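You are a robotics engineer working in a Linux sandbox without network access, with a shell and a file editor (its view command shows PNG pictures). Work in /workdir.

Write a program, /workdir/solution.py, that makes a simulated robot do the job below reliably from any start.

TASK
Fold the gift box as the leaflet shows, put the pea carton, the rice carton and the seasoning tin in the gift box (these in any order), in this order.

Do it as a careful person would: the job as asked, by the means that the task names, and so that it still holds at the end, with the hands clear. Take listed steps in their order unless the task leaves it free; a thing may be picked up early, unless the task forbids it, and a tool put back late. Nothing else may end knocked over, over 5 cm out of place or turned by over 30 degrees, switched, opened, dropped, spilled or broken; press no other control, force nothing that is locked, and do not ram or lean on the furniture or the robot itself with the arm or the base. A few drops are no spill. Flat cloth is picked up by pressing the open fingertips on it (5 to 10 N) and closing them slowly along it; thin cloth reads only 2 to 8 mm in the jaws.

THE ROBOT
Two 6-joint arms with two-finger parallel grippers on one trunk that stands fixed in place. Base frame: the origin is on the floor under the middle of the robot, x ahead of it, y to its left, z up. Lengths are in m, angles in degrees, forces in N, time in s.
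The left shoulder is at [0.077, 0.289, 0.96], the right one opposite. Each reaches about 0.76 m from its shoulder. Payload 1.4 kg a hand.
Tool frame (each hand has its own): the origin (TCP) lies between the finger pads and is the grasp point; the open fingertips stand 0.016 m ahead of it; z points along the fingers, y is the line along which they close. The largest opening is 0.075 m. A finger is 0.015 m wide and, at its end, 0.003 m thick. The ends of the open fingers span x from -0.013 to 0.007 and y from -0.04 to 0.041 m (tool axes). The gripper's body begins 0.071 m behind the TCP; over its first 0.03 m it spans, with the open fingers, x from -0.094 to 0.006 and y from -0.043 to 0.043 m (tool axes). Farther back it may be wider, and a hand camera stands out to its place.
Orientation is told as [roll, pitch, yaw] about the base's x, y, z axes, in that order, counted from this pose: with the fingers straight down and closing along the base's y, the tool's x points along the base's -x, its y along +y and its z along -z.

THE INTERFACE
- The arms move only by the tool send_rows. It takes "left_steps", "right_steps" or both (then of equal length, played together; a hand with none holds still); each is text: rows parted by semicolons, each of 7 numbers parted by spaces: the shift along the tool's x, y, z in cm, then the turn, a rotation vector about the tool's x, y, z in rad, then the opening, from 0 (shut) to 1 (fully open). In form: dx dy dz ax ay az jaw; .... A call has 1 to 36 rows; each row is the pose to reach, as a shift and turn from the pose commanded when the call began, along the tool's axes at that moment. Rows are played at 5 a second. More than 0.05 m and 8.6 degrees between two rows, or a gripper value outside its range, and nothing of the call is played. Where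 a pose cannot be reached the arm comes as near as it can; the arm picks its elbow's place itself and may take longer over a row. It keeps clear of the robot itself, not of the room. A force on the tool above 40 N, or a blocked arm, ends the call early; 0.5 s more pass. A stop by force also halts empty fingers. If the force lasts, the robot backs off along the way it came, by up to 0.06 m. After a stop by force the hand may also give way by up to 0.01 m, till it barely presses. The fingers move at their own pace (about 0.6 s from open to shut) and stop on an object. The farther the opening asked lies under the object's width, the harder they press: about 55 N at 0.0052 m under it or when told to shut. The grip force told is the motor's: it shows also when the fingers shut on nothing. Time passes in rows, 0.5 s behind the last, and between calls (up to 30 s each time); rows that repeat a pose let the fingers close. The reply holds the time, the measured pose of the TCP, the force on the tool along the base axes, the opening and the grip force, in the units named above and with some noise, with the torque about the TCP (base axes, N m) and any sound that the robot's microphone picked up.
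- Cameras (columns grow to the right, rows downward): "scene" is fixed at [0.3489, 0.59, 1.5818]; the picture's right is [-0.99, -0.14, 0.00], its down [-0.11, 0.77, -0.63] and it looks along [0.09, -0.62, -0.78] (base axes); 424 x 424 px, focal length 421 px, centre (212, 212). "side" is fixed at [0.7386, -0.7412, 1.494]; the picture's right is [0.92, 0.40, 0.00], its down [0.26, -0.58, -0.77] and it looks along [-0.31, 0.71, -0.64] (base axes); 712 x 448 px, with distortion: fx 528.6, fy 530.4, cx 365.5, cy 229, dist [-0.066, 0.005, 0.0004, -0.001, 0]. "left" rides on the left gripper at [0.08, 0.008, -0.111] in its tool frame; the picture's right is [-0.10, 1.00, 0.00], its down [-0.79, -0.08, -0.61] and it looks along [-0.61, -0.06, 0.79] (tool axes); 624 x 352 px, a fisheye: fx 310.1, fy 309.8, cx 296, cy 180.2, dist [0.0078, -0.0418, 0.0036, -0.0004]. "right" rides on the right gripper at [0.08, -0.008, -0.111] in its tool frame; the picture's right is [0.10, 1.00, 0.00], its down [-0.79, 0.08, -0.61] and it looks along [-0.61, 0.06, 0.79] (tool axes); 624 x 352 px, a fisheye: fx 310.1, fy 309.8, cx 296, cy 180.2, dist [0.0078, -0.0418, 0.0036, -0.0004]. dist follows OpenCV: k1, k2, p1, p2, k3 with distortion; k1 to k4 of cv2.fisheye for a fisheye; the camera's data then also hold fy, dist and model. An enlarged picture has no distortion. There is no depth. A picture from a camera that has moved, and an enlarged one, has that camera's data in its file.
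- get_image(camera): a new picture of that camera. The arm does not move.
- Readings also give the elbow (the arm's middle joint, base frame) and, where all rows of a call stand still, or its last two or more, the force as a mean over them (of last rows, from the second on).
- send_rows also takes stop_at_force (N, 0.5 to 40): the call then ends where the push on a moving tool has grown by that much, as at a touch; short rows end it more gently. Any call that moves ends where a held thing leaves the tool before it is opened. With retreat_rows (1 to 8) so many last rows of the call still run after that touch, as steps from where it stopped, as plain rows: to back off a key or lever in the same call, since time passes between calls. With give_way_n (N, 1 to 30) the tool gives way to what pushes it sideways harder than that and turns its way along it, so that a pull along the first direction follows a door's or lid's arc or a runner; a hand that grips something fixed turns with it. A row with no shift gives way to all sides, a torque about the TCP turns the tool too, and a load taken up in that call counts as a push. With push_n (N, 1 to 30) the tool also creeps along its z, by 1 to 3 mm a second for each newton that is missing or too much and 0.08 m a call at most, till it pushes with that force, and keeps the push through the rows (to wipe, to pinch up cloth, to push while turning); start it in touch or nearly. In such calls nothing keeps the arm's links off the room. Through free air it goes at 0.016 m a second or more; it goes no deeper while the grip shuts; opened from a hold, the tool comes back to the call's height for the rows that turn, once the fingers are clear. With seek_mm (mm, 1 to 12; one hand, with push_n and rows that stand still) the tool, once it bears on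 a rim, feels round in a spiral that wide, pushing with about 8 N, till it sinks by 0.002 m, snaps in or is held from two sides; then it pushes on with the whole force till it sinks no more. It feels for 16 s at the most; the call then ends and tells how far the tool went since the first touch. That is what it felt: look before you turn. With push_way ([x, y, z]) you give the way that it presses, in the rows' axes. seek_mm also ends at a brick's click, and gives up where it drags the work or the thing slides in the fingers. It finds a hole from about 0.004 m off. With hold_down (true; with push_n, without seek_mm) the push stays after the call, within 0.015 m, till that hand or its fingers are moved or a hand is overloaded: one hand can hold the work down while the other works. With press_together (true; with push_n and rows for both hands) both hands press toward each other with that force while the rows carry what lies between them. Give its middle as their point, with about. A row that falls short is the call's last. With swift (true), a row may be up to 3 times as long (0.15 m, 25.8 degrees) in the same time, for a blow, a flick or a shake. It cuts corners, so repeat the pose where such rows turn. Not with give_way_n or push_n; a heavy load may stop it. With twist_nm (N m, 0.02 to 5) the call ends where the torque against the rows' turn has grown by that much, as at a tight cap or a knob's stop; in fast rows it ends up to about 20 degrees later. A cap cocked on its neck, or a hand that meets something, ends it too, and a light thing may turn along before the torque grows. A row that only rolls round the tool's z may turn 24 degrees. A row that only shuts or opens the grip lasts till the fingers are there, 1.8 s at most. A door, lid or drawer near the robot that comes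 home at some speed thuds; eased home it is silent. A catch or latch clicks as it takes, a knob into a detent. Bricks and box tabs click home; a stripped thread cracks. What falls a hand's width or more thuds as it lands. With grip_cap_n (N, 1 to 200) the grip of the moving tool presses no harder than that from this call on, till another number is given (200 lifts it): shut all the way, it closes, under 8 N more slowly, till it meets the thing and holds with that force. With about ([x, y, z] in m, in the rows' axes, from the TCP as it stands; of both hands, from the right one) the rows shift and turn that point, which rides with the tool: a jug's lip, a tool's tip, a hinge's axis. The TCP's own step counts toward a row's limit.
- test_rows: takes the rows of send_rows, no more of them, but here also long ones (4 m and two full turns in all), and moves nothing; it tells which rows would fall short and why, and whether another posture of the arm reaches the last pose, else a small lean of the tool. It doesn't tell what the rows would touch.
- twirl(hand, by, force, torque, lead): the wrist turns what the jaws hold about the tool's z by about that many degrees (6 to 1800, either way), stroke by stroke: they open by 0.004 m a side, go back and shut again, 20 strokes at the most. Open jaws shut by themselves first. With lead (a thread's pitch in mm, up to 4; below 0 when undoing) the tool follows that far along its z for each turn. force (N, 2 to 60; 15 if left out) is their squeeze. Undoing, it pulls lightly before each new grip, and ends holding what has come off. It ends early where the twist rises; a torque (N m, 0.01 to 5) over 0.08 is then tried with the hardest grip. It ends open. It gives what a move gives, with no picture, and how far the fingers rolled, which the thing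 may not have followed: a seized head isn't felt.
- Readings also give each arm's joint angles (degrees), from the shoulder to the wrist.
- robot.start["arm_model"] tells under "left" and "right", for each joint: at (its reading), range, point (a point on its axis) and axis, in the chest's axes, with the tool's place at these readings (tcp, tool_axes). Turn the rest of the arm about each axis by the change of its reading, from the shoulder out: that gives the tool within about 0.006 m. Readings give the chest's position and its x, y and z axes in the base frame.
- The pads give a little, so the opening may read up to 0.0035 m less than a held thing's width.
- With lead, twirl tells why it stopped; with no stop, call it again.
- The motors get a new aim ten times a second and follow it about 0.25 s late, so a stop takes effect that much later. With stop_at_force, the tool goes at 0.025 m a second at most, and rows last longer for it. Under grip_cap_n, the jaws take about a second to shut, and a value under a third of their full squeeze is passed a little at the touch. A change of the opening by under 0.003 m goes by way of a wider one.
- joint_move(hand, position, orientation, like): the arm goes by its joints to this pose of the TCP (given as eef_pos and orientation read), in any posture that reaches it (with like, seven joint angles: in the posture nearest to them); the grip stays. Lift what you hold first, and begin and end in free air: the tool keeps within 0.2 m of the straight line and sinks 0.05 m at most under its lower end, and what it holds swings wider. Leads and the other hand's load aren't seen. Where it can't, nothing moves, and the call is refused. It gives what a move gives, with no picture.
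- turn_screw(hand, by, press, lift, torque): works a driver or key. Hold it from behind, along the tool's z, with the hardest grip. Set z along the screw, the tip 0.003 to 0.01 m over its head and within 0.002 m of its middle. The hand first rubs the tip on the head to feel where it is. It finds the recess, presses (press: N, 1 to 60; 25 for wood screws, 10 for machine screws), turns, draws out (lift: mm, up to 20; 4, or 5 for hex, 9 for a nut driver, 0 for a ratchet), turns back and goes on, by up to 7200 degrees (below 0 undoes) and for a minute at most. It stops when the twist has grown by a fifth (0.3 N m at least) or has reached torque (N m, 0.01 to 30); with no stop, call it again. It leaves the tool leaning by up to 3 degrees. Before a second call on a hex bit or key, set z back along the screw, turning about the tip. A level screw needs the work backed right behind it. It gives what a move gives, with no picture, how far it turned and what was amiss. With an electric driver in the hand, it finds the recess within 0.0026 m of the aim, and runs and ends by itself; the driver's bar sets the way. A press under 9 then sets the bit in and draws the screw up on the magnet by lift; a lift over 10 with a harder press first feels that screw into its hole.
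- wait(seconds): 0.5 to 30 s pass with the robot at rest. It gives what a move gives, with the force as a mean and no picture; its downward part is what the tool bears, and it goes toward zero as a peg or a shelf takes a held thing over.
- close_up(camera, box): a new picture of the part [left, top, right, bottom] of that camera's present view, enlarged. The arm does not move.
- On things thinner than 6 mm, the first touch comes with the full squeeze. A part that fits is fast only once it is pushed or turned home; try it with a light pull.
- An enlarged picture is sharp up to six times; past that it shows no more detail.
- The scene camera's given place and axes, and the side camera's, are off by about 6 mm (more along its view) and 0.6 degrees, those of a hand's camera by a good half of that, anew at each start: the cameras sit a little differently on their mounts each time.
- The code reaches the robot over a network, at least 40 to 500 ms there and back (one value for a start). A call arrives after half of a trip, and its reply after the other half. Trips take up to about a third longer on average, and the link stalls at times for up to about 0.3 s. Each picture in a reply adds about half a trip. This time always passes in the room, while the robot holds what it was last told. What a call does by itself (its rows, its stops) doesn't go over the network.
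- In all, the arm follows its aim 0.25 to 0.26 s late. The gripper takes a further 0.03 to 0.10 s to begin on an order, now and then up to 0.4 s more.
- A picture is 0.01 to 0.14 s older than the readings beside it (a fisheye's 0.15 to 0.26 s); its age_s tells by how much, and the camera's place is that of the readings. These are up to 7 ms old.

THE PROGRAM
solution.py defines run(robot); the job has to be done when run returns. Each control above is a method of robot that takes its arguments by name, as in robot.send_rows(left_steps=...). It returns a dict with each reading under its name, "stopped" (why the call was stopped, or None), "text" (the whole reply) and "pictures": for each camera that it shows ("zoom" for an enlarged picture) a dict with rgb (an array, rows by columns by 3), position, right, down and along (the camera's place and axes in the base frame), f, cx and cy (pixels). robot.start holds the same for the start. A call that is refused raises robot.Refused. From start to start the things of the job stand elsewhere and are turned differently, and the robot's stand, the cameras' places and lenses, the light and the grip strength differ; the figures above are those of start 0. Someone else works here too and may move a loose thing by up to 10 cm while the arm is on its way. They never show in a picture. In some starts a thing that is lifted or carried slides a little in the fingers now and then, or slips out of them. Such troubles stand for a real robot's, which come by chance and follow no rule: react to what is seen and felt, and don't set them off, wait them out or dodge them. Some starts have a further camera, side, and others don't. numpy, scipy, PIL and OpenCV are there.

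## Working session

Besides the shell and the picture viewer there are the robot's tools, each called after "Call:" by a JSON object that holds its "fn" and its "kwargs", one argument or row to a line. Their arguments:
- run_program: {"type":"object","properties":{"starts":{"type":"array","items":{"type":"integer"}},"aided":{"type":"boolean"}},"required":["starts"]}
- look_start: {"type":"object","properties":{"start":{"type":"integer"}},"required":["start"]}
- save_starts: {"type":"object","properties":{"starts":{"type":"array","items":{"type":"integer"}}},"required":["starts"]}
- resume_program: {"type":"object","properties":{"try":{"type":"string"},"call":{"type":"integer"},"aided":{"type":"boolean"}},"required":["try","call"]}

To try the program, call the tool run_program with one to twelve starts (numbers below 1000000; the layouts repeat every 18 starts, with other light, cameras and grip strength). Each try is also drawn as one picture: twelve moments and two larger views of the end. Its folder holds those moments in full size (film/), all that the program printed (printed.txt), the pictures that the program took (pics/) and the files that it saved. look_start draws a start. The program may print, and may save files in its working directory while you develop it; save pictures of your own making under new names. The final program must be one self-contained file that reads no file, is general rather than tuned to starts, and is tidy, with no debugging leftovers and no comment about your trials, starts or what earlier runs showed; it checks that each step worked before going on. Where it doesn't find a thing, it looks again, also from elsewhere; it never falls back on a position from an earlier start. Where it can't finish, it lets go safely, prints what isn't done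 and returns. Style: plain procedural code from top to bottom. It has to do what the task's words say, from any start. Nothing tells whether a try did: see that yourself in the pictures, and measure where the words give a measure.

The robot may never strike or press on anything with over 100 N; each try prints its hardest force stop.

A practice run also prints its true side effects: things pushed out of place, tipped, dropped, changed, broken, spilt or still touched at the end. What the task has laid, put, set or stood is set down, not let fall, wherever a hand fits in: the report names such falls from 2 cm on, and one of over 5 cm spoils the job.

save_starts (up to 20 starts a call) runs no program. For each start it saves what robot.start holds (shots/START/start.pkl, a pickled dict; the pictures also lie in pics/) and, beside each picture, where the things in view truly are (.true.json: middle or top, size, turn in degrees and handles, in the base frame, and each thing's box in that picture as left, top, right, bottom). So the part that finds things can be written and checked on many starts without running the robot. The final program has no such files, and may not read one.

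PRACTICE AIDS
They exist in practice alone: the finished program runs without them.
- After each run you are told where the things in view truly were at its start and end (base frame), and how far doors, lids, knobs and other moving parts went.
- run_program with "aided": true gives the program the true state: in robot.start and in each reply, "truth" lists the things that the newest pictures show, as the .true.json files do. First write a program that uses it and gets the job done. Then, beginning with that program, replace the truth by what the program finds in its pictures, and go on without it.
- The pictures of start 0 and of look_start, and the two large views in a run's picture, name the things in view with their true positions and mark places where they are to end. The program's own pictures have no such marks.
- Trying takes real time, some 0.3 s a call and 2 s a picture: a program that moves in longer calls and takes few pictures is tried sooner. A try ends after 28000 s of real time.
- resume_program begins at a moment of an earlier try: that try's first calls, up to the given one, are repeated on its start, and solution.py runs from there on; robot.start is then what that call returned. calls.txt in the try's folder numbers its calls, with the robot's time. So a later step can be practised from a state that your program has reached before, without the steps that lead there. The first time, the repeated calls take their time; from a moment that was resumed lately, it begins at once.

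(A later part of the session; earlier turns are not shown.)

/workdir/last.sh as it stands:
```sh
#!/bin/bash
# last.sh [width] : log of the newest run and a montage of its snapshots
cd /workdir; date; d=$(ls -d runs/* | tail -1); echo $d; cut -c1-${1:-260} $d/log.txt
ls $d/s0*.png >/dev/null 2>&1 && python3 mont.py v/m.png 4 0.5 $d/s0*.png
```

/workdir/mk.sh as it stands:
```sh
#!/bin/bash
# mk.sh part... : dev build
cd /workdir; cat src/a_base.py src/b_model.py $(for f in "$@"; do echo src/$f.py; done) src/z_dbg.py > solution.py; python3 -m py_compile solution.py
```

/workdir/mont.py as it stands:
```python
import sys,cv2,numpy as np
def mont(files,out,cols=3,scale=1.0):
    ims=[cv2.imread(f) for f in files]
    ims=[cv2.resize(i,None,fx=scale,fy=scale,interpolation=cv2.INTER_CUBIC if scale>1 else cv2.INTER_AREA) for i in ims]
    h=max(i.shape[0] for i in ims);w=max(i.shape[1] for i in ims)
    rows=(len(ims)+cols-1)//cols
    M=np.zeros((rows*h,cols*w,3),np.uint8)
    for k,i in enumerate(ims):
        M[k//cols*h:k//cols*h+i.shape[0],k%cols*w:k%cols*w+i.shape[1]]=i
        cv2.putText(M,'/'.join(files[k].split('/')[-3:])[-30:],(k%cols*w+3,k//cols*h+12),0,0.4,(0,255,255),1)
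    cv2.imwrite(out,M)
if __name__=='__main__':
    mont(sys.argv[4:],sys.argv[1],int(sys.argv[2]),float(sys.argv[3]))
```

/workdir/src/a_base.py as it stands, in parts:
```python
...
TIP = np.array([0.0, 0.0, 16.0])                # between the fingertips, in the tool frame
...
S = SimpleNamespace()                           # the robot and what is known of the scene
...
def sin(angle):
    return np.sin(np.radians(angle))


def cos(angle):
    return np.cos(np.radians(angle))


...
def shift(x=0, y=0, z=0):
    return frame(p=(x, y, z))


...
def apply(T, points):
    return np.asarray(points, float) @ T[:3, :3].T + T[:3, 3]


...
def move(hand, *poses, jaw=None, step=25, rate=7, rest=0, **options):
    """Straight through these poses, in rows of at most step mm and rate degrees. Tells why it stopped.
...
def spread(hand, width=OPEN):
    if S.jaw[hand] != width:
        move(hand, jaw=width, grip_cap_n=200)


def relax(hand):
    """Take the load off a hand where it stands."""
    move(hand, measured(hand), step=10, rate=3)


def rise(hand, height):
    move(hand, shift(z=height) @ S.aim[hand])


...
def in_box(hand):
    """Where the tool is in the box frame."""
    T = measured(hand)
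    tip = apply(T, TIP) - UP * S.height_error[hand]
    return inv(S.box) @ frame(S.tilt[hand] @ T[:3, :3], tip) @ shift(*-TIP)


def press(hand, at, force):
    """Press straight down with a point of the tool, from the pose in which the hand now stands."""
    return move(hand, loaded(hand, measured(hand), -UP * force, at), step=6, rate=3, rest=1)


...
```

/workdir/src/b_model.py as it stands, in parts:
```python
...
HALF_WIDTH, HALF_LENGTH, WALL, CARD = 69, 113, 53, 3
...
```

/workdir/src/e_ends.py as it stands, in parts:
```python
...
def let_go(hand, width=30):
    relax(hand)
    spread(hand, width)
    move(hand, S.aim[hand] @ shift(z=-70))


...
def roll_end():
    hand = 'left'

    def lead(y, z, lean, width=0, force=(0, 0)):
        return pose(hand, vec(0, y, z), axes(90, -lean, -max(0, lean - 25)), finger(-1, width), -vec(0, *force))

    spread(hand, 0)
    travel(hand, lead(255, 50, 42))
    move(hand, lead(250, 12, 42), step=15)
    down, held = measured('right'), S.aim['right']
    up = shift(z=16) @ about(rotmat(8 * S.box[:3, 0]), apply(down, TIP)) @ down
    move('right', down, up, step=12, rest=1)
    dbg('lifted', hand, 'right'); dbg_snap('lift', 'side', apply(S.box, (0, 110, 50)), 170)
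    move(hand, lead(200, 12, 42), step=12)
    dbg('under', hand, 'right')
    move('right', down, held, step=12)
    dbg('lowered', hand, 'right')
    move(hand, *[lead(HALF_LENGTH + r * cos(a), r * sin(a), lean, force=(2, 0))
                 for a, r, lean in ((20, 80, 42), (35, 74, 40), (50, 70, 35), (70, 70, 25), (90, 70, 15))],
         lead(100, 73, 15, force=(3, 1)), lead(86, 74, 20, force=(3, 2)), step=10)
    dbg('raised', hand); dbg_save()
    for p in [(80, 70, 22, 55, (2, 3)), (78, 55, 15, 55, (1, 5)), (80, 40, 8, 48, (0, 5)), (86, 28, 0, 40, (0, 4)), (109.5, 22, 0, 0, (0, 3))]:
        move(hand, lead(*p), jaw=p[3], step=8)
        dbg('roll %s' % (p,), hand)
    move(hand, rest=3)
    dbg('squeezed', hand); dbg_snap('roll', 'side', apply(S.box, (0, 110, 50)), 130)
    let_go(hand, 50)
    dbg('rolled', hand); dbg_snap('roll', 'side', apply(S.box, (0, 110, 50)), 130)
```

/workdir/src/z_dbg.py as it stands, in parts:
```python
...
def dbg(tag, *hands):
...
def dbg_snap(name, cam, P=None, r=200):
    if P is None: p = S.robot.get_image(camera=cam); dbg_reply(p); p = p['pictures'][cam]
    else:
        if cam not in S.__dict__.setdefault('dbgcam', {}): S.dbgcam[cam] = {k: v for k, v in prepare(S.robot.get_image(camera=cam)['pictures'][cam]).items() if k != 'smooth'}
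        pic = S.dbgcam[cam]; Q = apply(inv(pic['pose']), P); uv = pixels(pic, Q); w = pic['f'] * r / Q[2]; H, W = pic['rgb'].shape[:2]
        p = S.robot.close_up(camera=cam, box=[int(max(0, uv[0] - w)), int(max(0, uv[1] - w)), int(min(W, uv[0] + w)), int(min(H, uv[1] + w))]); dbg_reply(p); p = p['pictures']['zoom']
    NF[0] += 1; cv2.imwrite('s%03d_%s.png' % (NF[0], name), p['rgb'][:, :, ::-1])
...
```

```bash
cd /workdir && python3 - <<'EOF'
s=open('/workdir/src/e_ends.py').read()
a=s.index("    move(hand, *[lead(HALF_LENGTH + r"); 
s=s[:a]+'''    move(hand, *[lead(HALF_LENGTH + r * cos(a), r * sin(a), lean, force=(push, 0))
                 for a, r, lean, push in ((20, 80, 42, 2), (35, 72, 40, 2), (50, 62, 35, 3), (70, 50, 22, 4), (84, 42, 10, 7))],
         step=10, rest=1)
    dbg('upright', hand)
    offset = apply(in_box(hand), TIP)[1] - (HALF_LENGTH + 4.5)
    S.box = S.box @ shift(y=offset)
    move(hand, lead(118, 55, 10, force=(4, 0)), lead(114, 75, 12, force=(3, 0)), step=8)
    dbg('up', hand)
    for a, r, lean, width, push in ((105, 33, 15, 0, 3), (125, 33, 18, 0, 3.5), (145, 33, 20, 55, 4), (170, 33, 15, 55, 4), (195, 33, 8, 52, 4), (220, 35, 0, 46, 4), (240, 36, 0, 34, 3)):
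        move(hand, lead(110 + r * cos(a), 56 + r * sin(a), lean, width, (push * sin(a), -push * cos(a))), jaw=width, step=8)
        dbg('roll %s' % (a,), hand)
    move(hand, lead(109.5, 22, 0, 0, (0, 3)), jaw=0, step=8, rest=3)
    dbg('squeezed', hand); dbg_snap('roll', 'side', apply(S.box, (0, 110, 50)), 130)
    let_go(hand, 50)
    dbg('rolled', hand); dbg_snap('roll', 'side', apply(S.box, (0, 110, 50)), 130)
'''
s=s.replace("; dbg_snap('lift', 'side', apply(S.box, (0, 110, 50)), 170)","")
open('/workdir/src/e_ends.py','w').write(s)
EOF
./mk.sh c_drag d_walls e_ends state x2
```

```text
(no output)
```

Call:
{"fn": "resume_program", "kwargs": {
  "try": "033_start14",
  "call": 122,
  "aided": true
}}

```text
start 14: the program ran to its end; ended at 234 s after 22 calls; force stops 1, the hardest at 40 N; side effects: gift front is still touched; picture: runs/035_start14/film.png
truly, at the start (base frame, m): gift box middle [0.41, 0.142, 0.741], turned -94.0 degrees; pea carton middle [0.53, -0.313, 0.772], turned -153.0 degrees; gift box inside top [0.414, 0.142, 0.743], turned -94.0 degrees; rice carton middle [0.492, -0.238, 0.772], turned -153.0 degrees; seasoning tin middle [0.615, -0.223, 0.772], turned 117.0 degrees; gift box front wall middle [0.314, 0.149, 0.741], turned to 0.0 degrees (shut 90.0, open 0.0); gift box right front ear middle [0.306, 0.008, 0.741], turned to 0.0 degrees (shut 90.0, open 0.0); gift box right outer wall middle [0.401, 0.003, 0.741], turned to 0.0 degrees (shut 90.0, open 0.0); gift box right wall top middle [0.399, -0.027, 0.741], turned to 0.0 degrees (shut 90.0, open 0.0); gift box right inner wall middle [0.397, -0.056, 0.741], turned to 0.0 degrees (shut 90.0, open 0.0); gift box back wall middle [0.505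, 0.136, 0.741], turned to 0.0 degrees (shut 90.0, open 0.0); gift box right back ear middle [0.495, -0.004, 0.741], turned to 0.0 degrees (shut 90.0, open 0.0); gift box left front ear middle [0.325, 0.289, 0.741], turned to 0.0 degrees (shut 90.0, open 0.0); gift box left outer wall middle [0.419, 0.282, 0.741], turned to 0.0 degrees (shut 90.0, open 0.0); gift box left wall top middle [0.421, 0.312, 0.741], turned to 0.0 degrees (shut 90.0, open 0.0); gift box left back ear middle [0.513, 0.277, 0.741], turned to 0.0 degrees (shut 90.0, open 0.0)
truly, at the end (base frame, m): gift box middle [0.345, 0.229, 0.742], turned 88.0 degrees; pea carton middle [0.53, -0.313, 0.772], turned -153.0 degrees; gift box inside top [0.341, 0.229, 0.744], turned 88.0 degrees; rice carton middle [0.492, -0.238, 0.772], turned -153.0 degrees; seasoning tin middle [0.615, -0.223, 0.772], turned 117.0 degrees; gift box right inner wall middle [0.349, 0.349, 0.798], turned to 57.2 degrees (shut 90.0, open 0.0); gift box left front ear middle [0.411, 0.086, 0.768], turned to -1.0 degrees (shut 90.0, open 0.0); gift box right wall top middle [0.349, 0.375, 0.787], turned to 53.0 degrees (shut 90.0, open 0.0); gift box right front ear middle [0.387, 0.34, 0.768], turned to 86.3 degrees (shut 90.0, open 0.0); gift box right outer wall middle [0.349, 0.359, 0.763], turned to 51.2 degrees (shut 90.0, open 0.0); gift box front wall middle [0.415, 0.227, 0.769], turned to 88.8 degrees (shut 90.0, open 0.0); gift box right back ear middle [0.308, 0.343, 0.769], turned to 84.1 degrees (shut 90.0, open 0.0); gift box left outer wall middle [0.341, 0.089, 0.743], turned to 0.7 degrees (shut 90.0, open 0.0); gift box left wall top middle [0.34, 0.059, 0.743], turned to 1.2 degrees (shut 90.0, open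 0.0); gift box left inner wall middle [0.339, 0.03, 0.745], turned to 1.3 degrees (shut 90.0, open 0.0); gift box back wall middle [0.274, 0.231, 0.768], turned to 85.9 degrees (shut 90.0, open 0.0)
truly, parts that move: gift box front wall turns from 90 (shut) to 0 (open) degrees: 0 at the start, 0 to 89.9 on the way, 88.8 at the end; gift box right front ear turns from 90 (shut) to 0 (open) degrees: 0 at the start, 0 to 90.1 on the way, 86.3 at the end; gift box right outer wall turns from 90 (shut) to 0 (open) degrees: 0 at the start, 0 to 90.5 on the way, 51.2 at the end; gift box right wall top turns from 90 (shut) to 0 (open) degrees: 0 at the start, -0.1 to 98.3 on the way, 53 at the end; gift box right inner wall turns from 90 (shut) to 0 (open) degrees: 0 at the start, 0 to 110.6 on the way, 57.2 at the end; gift box back wall turns from 90 (shut) to 0 (open) degrees: 0 at the start, 0 to 87.8 on the way, 85.9 at the end; gift box right back ear turns from 90 (shut) to 0 (open) degrees: 0 at the start, 0 to 90.4 on the way, 84.1 at the end; gift box left front ear turns from 90 (shut) to 0 (open) degrees: 0 at the start, -1.1 to 0 on the way, -1 at the end
```

```bash
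cd /workdir && ./last.sh
```

```text
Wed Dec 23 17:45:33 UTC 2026
runs/035_start14
 210 lifted | l tip [ -0.2 253.3  14.5] lean -41.6 F [0. 0. 1.] o0.0 g39 | r tip [ 60.9 -88.4  36.6] lean 1.4 F [ 3.  3. -1.] o2.0 g52 | box [343, 232, 757] h88 t6 e--=-22 e-+?82 e++=80 E-=2 i-=2 t-=2 w-=88 w+=90
 211 under | l tip [ -0.2 203.6  10.7] lean -41.8 F [0. 3. 2.] o0.0 g39 | r tip [ 61.2 -89.5  36. ] lean 1.5 F [ 1.  0. -0.] o2.0 g52 | box [343, 231, 757] h88 t6 e--=-22 e-+=82 e++=80 E-=2 i-=2 t-=2 w-?88 w+=90
 213 lowered | l tip [ -0.2 203.6  10.6] lean -41.8 F [ 1.  2. -0.] o0.0 g39 | r tip [ 61.4 -89.   27.7] lean 1.3 F [1. 1. 8.] o2.0 g52 | box [346, 229, 742] h88 t0 e--=-22 e-+=82 e++=80 E+=10 i+=5 t+=5 w-?88 w+=89
 218 upright | l tip [ -2.1 102.6  46.1] lean -14.1 F [1. 5. 2.] o0.0 g39 | box [346, 228, 741] h88 t0 e--?-22 e-+=90 e++=90 E+=90 t+=12 w-=84 w+=89
 219 up | l tip [ -3.2 114.2  71.4] lean -11.7 F [-2.  1. -0.] o0.0 g39 | box [345, 227, 742] h89 t0 e--?-22 e-+=90 e++=90 E+=90 t+=14 w-=84 w+=89
 220 roll 105 | l tip [ -2.6 103.1  85.9] lean -14.5 F [-2.  2.  0.] o0.0 g39 | box [345, 227, 742] h89 t0 e--?-22 e-+=90 e++=90 E+=90 i+=6 t+=23 w-=84 w+=89
 221 roll 125 | l tip [-2.2 97.9 82. ] lean -16.2 F [-1.  4.  3.] o0.0 g39 | box [345, 227, 741] h89 t0 e--?-22 e-+=90 e++=90 E+=90 i+=10 t+=32 w-=84 w+=89
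 223 roll 145 | l tip [ -2.5 100.4  66.3] lean -20.8 F [-0. -0.  2.] o54.8 g1 | box [345, 227, 741] h89 t0 e--?-22 e-+=90 e++=90 E+=90 i+=12 t+=61 w-=84 w+=89
 224 roll 170 | l tip [ -1.2 100.2  52.7] lean -16.2 F [1. 0. 2.] o55.1 g0 | box [345, 227, 741] h89 t0 e--?-22 e-+=89 e++=90 E+=88 i+=12 t+=82 w-=84 w+=89
 225 roll 195 | l tip [ -1.2 103.3  43.5] lean -8.5 F [ 1. -0.  4.] o52.2 g1 | box [345, 227, 741] h89 t0 e--?-22 e-+=89 e++=89 E+=86 i+=20 t+=94 w-=86 w+=89
 226 roll 220 | l tip [ -1.6 108.5  32.7] lean -0.0 F [-2. -3.  3.] o46.4 g0 | box [345, 227, 741] h89 t0 e--?-22 e-+=89 e++=90 E+=88 i+=42 t+=96 w-=86 w+=89
 227 roll 240 | l tip [ -1.  109.8  27.9] lean 0.2 F [-2. -2.  3.] o34.5 g1 | box [345, 227, 741] h89 t0 e--?-22 e-+=90 e++=90 E+=89 i+=53 t+=98 w-=86 w+=89
 229 squeezed | l tip [ -0.1 108.   27. ] lean -1.1 F [2. 2. 7.] o16.5 g52 | box [345, 228, 741] h88 t0 e--?-22 e-+=90 e++=90 E+=90 i+=86 t+=80 w-=86 w+=90
   !! ['stopped in row 1 (right hand): the force on the tool passed its limit at 40 N (the readings are from after the stop); the commande']
 234 rolled | l tip [ -5.5 112.2  95. ] lean -0.9 F [-0.  0.  0.] o50.2 g0 | box [345, 229, 742] h88 t0 e--?-22 e-+=84 e++=86 E+=51 i+=57 t+=53 w-=86 w+=89
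```

```bash
cd /workdir && python3 - <<'EOF'
s=open('/workdir/src/e_ends.py').read()
a=s.index("    for a, r, lean, width, push in"); 
s=s[:a]+'''    sweep = ((105, 33, 15, 0, 3), (125, 33, 18, 0, 3.5), (145, 33, 20, 55, 4), (170, 33, 15, 55, 4), (195, 33, 8, 52, 4), (220, 35, 0, 46, 4),
             (235, 40, 0, 38, 3), (243, 46, 0, 34, 3))
    move(hand, *[lead(110 + r * cos(a), 56 + r * sin(a), lean, width, (push * sin(a), -push * cos(a))) for a, r, lean, width, push in sweep],
         jaw=[stage[3] for stage in sweep], step=6)
    dbg('swept', hand)
    move(hand, lead(109.5 - 11, 14, 0, 22), jaw=22, step=8)
    dbg('22', hand)
    move(hand, lead(109.5, 14, 0, 0), jaw=0, step=8, rest=3)
    dbg('squeezed', hand); dbg_snap('roll', 'side', apply(S.box, (0, 110, 50)), 100)
    move(hand, rest=3, grip_cap_n=10)
    dbg('eased', hand)
    press(hand, TIP, 16)
    dbg('pressed', hand); dbg_snap('roll', 'side', apply(S.box, (0, 110, 50)), 100)
    relax(hand)
    for width in (13, 17, 30):
        spread(hand, width)
        dbg('open', hand)
    rise(hand, 70)
    dbg('rolled', hand); dbg_snap('roll', 'side', apply(S.box, (0, 110, 50)), 100)
'''
open('/workdir/src/e_ends.py','w').write(s)
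EOF
./mk.sh c_drag d_walls e_ends state x2
```

```text
(no output)
```

Call:
{"fn": "resume_program", "kwargs": {
  "try": "033_start14",
  "call": 122,
  "aided": true
}}

```text
start 14: the program ran to its end; ended at 238 s after 22 calls; force stops 0; side effects: gift front is still touched; picture: runs/036_start14/film.png
truly, at the start (base frame, m): gift box middle [0.41, 0.142, 0.741], turned -94.0 degrees; pea carton middle [0.53, -0.313, 0.772], turned -153.0 degrees; gift box inside top [0.414, 0.142, 0.743], turned -94.0 degrees; rice carton middle [0.492, -0.238, 0.772], turned -153.0 degrees; seasoning tin middle [0.615, -0.223, 0.772], turned 117.0 degrees; gift box front wall middle [0.314, 0.149, 0.741], turned to 0.0 degrees (shut 90.0, open 0.0); gift box right front ear middle [0.306, 0.008, 0.741], turned to 0.0 degrees (shut 90.0, open 0.0); gift box right outer wall middle [0.401, 0.003, 0.741], turned to 0.0 degrees (shut 90.0, open 0.0); gift box right wall top middle [0.399, -0.027, 0.741], turned to 0.0 degrees (shut 90.0, open 0.0); gift box right inner wall middle [0.397, -0.056, 0.741], turned to 0.0 degrees (shut 90.0, open 0.0); gift box back wall middle [0.505, 0.136, 0.741], turned to 0.0 degrees (shut 90.0, open 0.0); gift box right back ear middle [0.495, -0.004, 0.741], turned to 0.0 degrees (shut 90.0, open 0.0); gift box left front ear middle [0.325, 0.289, 0.741], turned to 0.0 degrees (shut 90.0, open 0.0); gift box left outer wall middle [0.419, 0.282, 0.741], turned to 0.0 degrees (shut 90.0, open 0.0); gift box left wall top middle [0.421, 0.312, 0.741], turned to 0.0 degrees (shut 90.0, open 0.0); gift box left back ear middle [0.513, 0.277, 0.741], turned to 0.0 degrees (shut 90.0, open 0.0)
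truly, at the end (base frame, m): gift box middle [0.346, 0.228, 0.742], turned 88.0 degrees; pea carton middle [0.53, -0.313, 0.772], turned -153.0 degrees; gift box inside top [0.342, 0.228, 0.743], turned 88.0 degrees; rice carton middle [0.492, -0.238, 0.772], turned -153.0 degrees; seasoning tin middle [0.615, -0.223, 0.772], turned 117.0 degrees; gift box right wall top middle [0.349, 0.338, 0.796], turned to 70.0 degrees (shut 90.0, open 0.0); gift box left front ear middle [0.412, 0.085, 0.767], turned to -1.0 degrees (shut 90.0, open 0.0); gift box right inner wall middle [0.349, 0.333, 0.771], turned to 106.4 degrees (shut 90.0, open 0.0); gift box right outer wall middle [0.349, 0.341, 0.768], turned to 89.6 degrees (shut 90.0, open 0.0); gift box right front ear middle [0.388, 0.337, 0.767], turned to 89.6 degrees (shut 90.0, open 0.0); gift box right back ear middle [0.309, 0.339, 0.769], turned to 89.6 degrees (shut 90.0, open 0.0); gift box front wall middle [0.415, 0.226, 0.768], turned to 89.6 degrees (shut 90.0, open 0.0); gift box left outer wall middle [0.342, 0.088, 0.742], turned to 0.7 degrees (shut 90.0, open 0.0); gift box left wall top middle [0.341, 0.058, 0.742], turned to 1.2 degrees (shut 90.0, open 0.0); gift box left inner wall middle [0.341, 0.029, 0.744], turned to 1.3 degrees (shut 90.0, open 0.0); gift box back wall middle [0.275, 0.23, 0.768], turned to 86.0 degrees (shut 90.0, open 0.0)
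truly, parts that move: gift box front wall turns from 90 (shut) to 0 (open) degrees: 0 at the start, 0 to 89.9 on the way, 89.6 at the end; gift box right front ear turns from 90 (shut) to 0 (open) degrees: 0 at the start, 0 to 90 on the way, 89.6 at the end; gift box right outer wall turns from 90 (shut) to 0 (open) degrees: 0 at the start, 0 to 90.5 on the way, 89.6 at the end; gift box right wall top turns from 90 (shut) to 0 (open) degrees: 0 at the start, -0.1 to 98.2 on the way, 70 at the end; gift box right inner wall turns from 90 (shut) to 0 (open) degrees: 0 at the start, 0 to 110.7 on the way, 106.4 at the end; gift box back wall turns from 90 (shut) to 0 (open) degrees: 0 at the start, 0 to 87.8 on the way, 86 at the end; gift box right back ear turns from 90 (shut) to 0 (open) degrees: 0 at the start, 0 to 90 on the way, 89.6 at the end; gift box left front ear turns from 90 (shut) to 0 (open) degrees: 0 at the start, -1.1 to 0 on the way, -1 at the end
```

```bash
cd /workdir && ./last.sh | tail -n +6
```

```text
 218 upright | l tip [ -2.  102.1  45.4] lean -13.7 F [-0.  4.  1.] o0.0 g39 | box [347, 227, 741] h88 t0 e--?-22 e-+=90 e++=90 E+=90 t+=13 w-=84 w+=89
 219 up | l tip [ -2.8 113.6  72.1] lean -11.8 F [ 1.  3. -1.] o0.0 g39 | box [346, 226, 742] h89 t0 e--?-22 e-+=90 e++=90 E+=90 t+=15 w-=84 w+=90
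 224 swept | l tip [  0.5 109.2  18.2] lean 0.5 F [ 0. -1.  4.] o33.9 g0 | box [346, 227, 741] h89 t0 e--?-22 e-+=90 e++=90 E+=89 i+=60 t+=98 w-=86 w+=90
   !! ['stopped in row 2 (left hand): the held thing left the tool; the commanded pose is now the measured one']
 226 22 | l tip [  0.1 106.8  17.5] lean -0.9 F [-0.  1. -0.] o22.3 g2 | box [346, 229, 742] h89 t0 e--?-22 e-+=89 e++=90 E+=89 i+=82 t+=83 w-=86 w+=90
 228 squeezed | l tip [  0.8 111.5  16.1] lean 0.6 F [1. 1. 0.] o8.4 g52 | box [346, 227, 742] h88 t0 e--?-22 e-+=90 e++=90 E+=90 i+=111 t+=69 w-=86 w+=90
 230 eased | l tip [  0.9 111.5  16.1] lean 0.6 F [0. 1. 1.] o9.0 g14 | box [346, 227, 742] h88 t0 e--?-22 e-+=90 e++=90 E+=90 i+=111 t+=70 w-=86 w+=90
 231 pressed | l tip [  0.6 112.2  14.6] lean 0.8 F [ 0.  1. 12.] o9.0 g13 | box [346, 227, 742] h88 t0 e--?-22 e-+=90 e++=90 E+=90 i+=109 t+=71 w-=86 w+=90
 234 open | l tip [  0.7 112.4  16. ] lean 0.9 F [-2. -0.  1.] o11.3 g1 | box [347, 228, 742] h88 t0 e--?-22 e-+=90 e++=90 E+=90 i+=107 t+=70 w-=86 w+=90
 236 open | l tip [  1.4 113.   15.8] lean 1.1 F [-0.  0.  0.] o16.8 g0 | box [346, 228, 742] h88 t0 e--?-22 e-+=90 e++=90 E+=90 i+=106 t+=70 w-=86 w+=90
 236 open | l tip [  1.6 113.   15.8] lean 1.1 F [-0. -1.  0.] o29.9 g0 | box [346, 228, 742] h88 t0 e--?-22 e-+=90 e++=90 E+=90 i+=106 t+=70 w-=86 w+=90
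 238 rolled | l tip [ -1.1 112.   81.8] lean 1.1 F [ 1. -1. -0.] o29.9 g0 | box [346, 228, 742] h88 t0 e--?-22 e-+=90 e++=90 E+=90 i+=106 t+=70 w-=86 w+=90
```

```bash
cd /workdir && ls && wc -l src/*
```

```text
__pycache__
cam.py
dev.py
e1.py
e2.py
e3.py
e4.py
geo.py
last.sh
log.txt
mk.sh
mont.py
moves.txt
ortho.py
pics
refit.py
runs
shots
solution.py
src
st.sh
start0
t1.py
t2.py
t3.py
t4.py
t5.py
t6.py
t7.py
t8.py
v
vis.py
  273 src/a_base.py
  289 src/b_model.py
   34 src/c_drag.py
   85 src/d_walls.py
  120 src/e_ends.py
    1 src/state.py
   23 src/x1.py
    5 src/x2.py
   19 src/x3.py
   61 src/z_dbg.py
  910 total
```

```bash
cd /workdir && cat src/a_base.py
```

```text
"""Fold the gift box as its leaflet shows, then set the two cartons and the tin in it.

Lengths are in mm, angles in degrees, poses are 4 x 4 matrices. The box frame lies on the table
under the middle of the box's floor, with Y along the box and Z up.
"""
from types import SimpleNamespace

import cv2
import numpy as np
from scipy.spatial.transform import Rotation

HANDS = ('left', 'right')
OPEN = 75.0                                     # widest opening of the jaws
TIP = np.array([0.0, 0.0, 16.0])                # between the fingertips, in the tool frame
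UP = np.array([0.0, 0.0, 1.0])
DOWN = np.diag([-1.0, 1.0, -1.0])               # tool axes at roll = pitch = yaw = 0
JOINTS = [0, 1, 3, 4, 5, 6]                     # the joints that move, of the seven that are read
STIFFNESS = np.array([80, 80, 80, 10, 10, 10])  # of those joints, N m / rad

S = SimpleNamespace()                           # the robot and what is known of the scene
inv = np.linalg.inv


class Trouble(Exception):
    """A step did not work, even after retries."""


# ---------------------------------------------------------------- geometry

def vec(*values):
    return np.array(values, float)


def sin(angle):
    return np.sin(np.radians(angle))


def cos(angle):
    return np.cos(np.radians(angle))


def wrap(angle, period=360):
    return (angle + period / 2) % period - period / 2


def spin(axis, angle):
    """Rotation matrix about 'x', 'y' or 'z'."""
    i, j = {'x': (1, 2), 'y': (2, 0), 'z': (0, 1)}[axis]
    R = np.eye(3)
    R[i, i] = R[j, j] = cos(angle)
    R[j, i], R[i, j] = sin(angle), -sin(angle)
    return R


def frame(R=None, p=(0, 0, 0)):
    T = np.eye(4)
    T[:3, 3] = p
    if R is not None:
        T[:3, :3] = R
    return T


def shift(x=0, y=0, z=0):
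    return frame(p=(x, y, z))


def turn(axis, angle):
    return frame(spin(axis, angle))


def apply(T, points):
    return np.asarray(points, float) @ T[:3, :3].T + T[:3, 3]


def about(R, pivot):
    return frame(R, pivot - R @ pivot)


def rotvec(R):
    return Rotation.from_matrix(R).as_rotvec(degrees=True)


def rotmat(v):
    return Rotation.from_rotvec(v, degrees=True).as_matrix()


def heading(T):
    """Direction of a level frame's Y axis, counted from the base's x."""
    return np.degrees(np.arctan2(T[1, 1], T[0, 1]))


def level_frame(x, y, direction):
    return frame(spin('z', direction - 90), (x, y, S.table))


# ---------------------------------------------------------------- arm model

def forward(hand, q):
    """Tool pose and Jacobian (mm and rad for each rad) at these joint angles."""
    model = S.model[hand]
    T = shift(*S.chest)
    points, axes = [], []
    for joint, angle in zip(JOINTS, q):
        point, axis = 1000 * vec(*model['point'][joint]), vec(*model['axis'][joint])
        axis /= np.linalg.norm(axis)
        points.append(apply(T, point))
        axes.append(T[:3, :3] @ axis)
        T = T @ about(rotmat(axis * (angle - model['at'][joint])), point)
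    T = T @ frame(rotmat(rotvec(np.array(model['tool_axes']).T)), 1000 * vec(*model['tcp']))
    return T, np.vstack([np.cross(axes, T[:3, 3] - points).T, np.transpose(axes)])


def joints_for(hand, T):
    q = vec(*S.reply[hand + '_joint angles'])[JOINTS]
    scale = vec(.001, .001, .001, 1, 1, 1)
    for _ in range(40):
        now, J = forward(hand, q)
        error = np.r_[T[:3, 3] - now[:3, 3], np.radians(rotvec(T[:3, :3] @ now[:3, :3].T))] * scale
        if np.abs(error).max() < 1e-5:
            break
        J = J * scale[:, None]
        step = np.degrees(np.linalg.solve(J.T @ J + 1e-5 * np.eye(6), J.T @ error))
        q += step * min(1, 20 / np.abs(step).max())
    return q


def room(hand, *poses):
    """The least distance of a joint from its limits in these poses; below 0 if out of reach."""
    limits, least = np.array(S.model[hand]['range'])[JOINTS], 99
    for T in poses:
        q = joints_for(hand, T)
        miss = np.abs(forward(hand, q)[0] - T).max()
        q = wrap(q)
        least = min(least, np.min([q - limits[:, 0], limits[:, 1] - q]), 99 if miss < 0.05 else -50)
    return least


def loaded(hand, T, force, at=TIP):
    """The command that makes the soft arm, standing at T, exert this force at a point of the tool."""
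    q = joints_for(hand, T)
    torque = forward(hand, q)[1].T @ np.r_[force, np.cross(T[:3, :3] @ at, force)] / 1000
    return forward(hand, q + np.degrees(torque / STIFFNESS))[0]


# ---------------------------------------------------------------- moving

def measured(hand):
    R = Rotation.from_euler('xyz', S.reply[hand + '_orientation'], degrees=True).as_matrix()
    return frame(R @ DOWN, 1000 * vec(*S.reply[hand + '_eef_pos']))


def opening(hand):
    return 1000 * S.reply[hand + '_opening']


def take_reply(reply):
    S.reply = reply
    dbg_reply(reply)
    if reply.get('stopped'):
        S.aim = {hand: measured(hand) for hand in HANDS}
    return reply.get('stopped')


def wait(seconds):
    take_reply(S.robot.wait(seconds=seconds))


def travel(hand, T):
    """Through free air, by the joints."""
    angles = Rotation.from_matrix(T[:3, :3] @ DOWN).as_euler('xyz', degrees=True)
    S.aim[hand] = T
    return take_reply(S.robot.joint_move(hand=hand, position=(T[:3, 3] / 1000).tolist(),
                                         orientation=angles.tolist()))


def move(hand, *poses, jaw=None, step=25, rate=7, rest=0, **options):
    """Straight through these poses, in rows of at most step mm and rate degrees. Tells why it stopped.

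    jaw is one opening, or one for each pose."""
    poses = poses or [S.aim[hand]]
    rows, last = [], S.aim[hand]
    for T, width in zip(poses, np.broadcast_to(S.jaw[hand] if jaw is None else jaw, len(poses))):
        way, twist = T[:3, 3] - last[:3, 3], rotvec(last[:3, :3].T @ T[:3, :3])
        count = int(max(np.linalg.norm(way) / step, np.linalg.norm(twist) / rate) - 1e-6) + 1
        rows += [(frame(last[:3, :3] @ rotmat(twist * k / count), last[:3, 3] + way * k / count), width)
                 for k in range(1, count + 1)]
        last = T
    rows += rows[-1:] * rest
    for first in range(0, len(rows), 36):
        part = rows[first:first + 36]
        steps = [(inv(S.aim[hand]) @ T, width) for T, width in part]
        text = ';'.join(' '.join('%.4f' % v for v in (*D[:3, 3] / 10, *np.radians(rotvec(D[:3, :3])), width / OPEN))
                        for D, width in steps)
        S.aim[hand], S.jaw[hand] = part[-1]
        stopped = take_reply(S.robot.send_rows(**{hand + '_steps': text}, **options))
        if stopped:
            return stopped
    return None


def arrive(hand, T, **options):
    """Move to T in free air and take out what the soft joints lag behind."""
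    stopped = move(hand, T, **options)
    if not stopped:
        now = measured(hand)
        way, twist = T[:3, 3] - now[:3, 3], rotvec(T[:3, :3] @ now[:3, :3].T)
        if 1 < np.linalg.norm(way) < 15:
            stopped = move(hand, frame(rotmat(0.7 * twist) @ T[:3, :3], T[:3, 3] + 0.8 * way))
    return stopped


def grip(hand, force=200):
    move(hand, jaw=0, grip_cap_n=force)
    return opening(hand)


def spread(hand, width=OPEN):
    if S.jaw[hand] != width:
        move(hand, jaw=width, grip_cap_n=200)


def relax(hand):
    """Take the load off a hand where it stands."""
    move(hand, measured(hand), step=10, rate=3)


def rise(hand, height):
    move(hand, shift(z=height) @ S.aim[hand])


# ---------------------------------------------------------------- poses in the box frame

def axes(closing, lean=0, pitch=0):
    """Fingers down with the tool's y heading this way from the box's X; lean lifts the +y finger."""
    return spin('z', closing - 90) @ spin('x', lean) @ DOWN @ spin('y', pitch)


def finger(side, width):
    """The inner face of one fingertip, in the tool frame."""
    return TIP + vec(0, side * width / 2, 0)


def pose(hand, point, R, at=TIP, force=None):
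    """The command that puts a point of the tool at a point of the box frame, pressing with a force."""
    world = S.box[:3, :3] @ R
    tip = apply(S.box, point) + world @ (TIP - at) + UP * S.height_error[hand]
    T = frame(S.tilt[hand].T @ world, tip) @ shift(*-TIP)
    return T if force is None else loaded(hand, T, S.box[:3, :3] @ force, at)


def in_box(hand):
    """Where the tool is in the box frame."""
    T = measured(hand)
    tip = apply(T, TIP) - UP * S.height_error[hand]
    return inv(S.box) @ frame(S.tilt[hand] @ T[:3, :3], tip) @ shift(*-TIP)


def press(hand, at, force):
    """Press straight down with a point of the tool, from the pose in which the hand now stands."""
    return move(hand, loaded(hand, measured(hand), -UP * force, at), step=6, rate=3, rest=1)


def land(hand, point, R, force, at=TIP):
    """Set both fingertips down, the point between them here, and let the wrist settle on them."""
    arrive(hand, pose(hand, point + UP * 10, R))
    move(hand, pose(hand, point, R), pose(hand, point, R, force=-UP * force), step=6, rate=3)
    press(hand, at, force)
    dbg('land2', hand)
    error = apply(in_box(hand), TIP)[2] - point[2]
    if abs(error) > 12:
        raise Trouble('the %s hand did not come down where it should' % hand)
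    S.height_error[hand] += error
    return in_box(hand)
```

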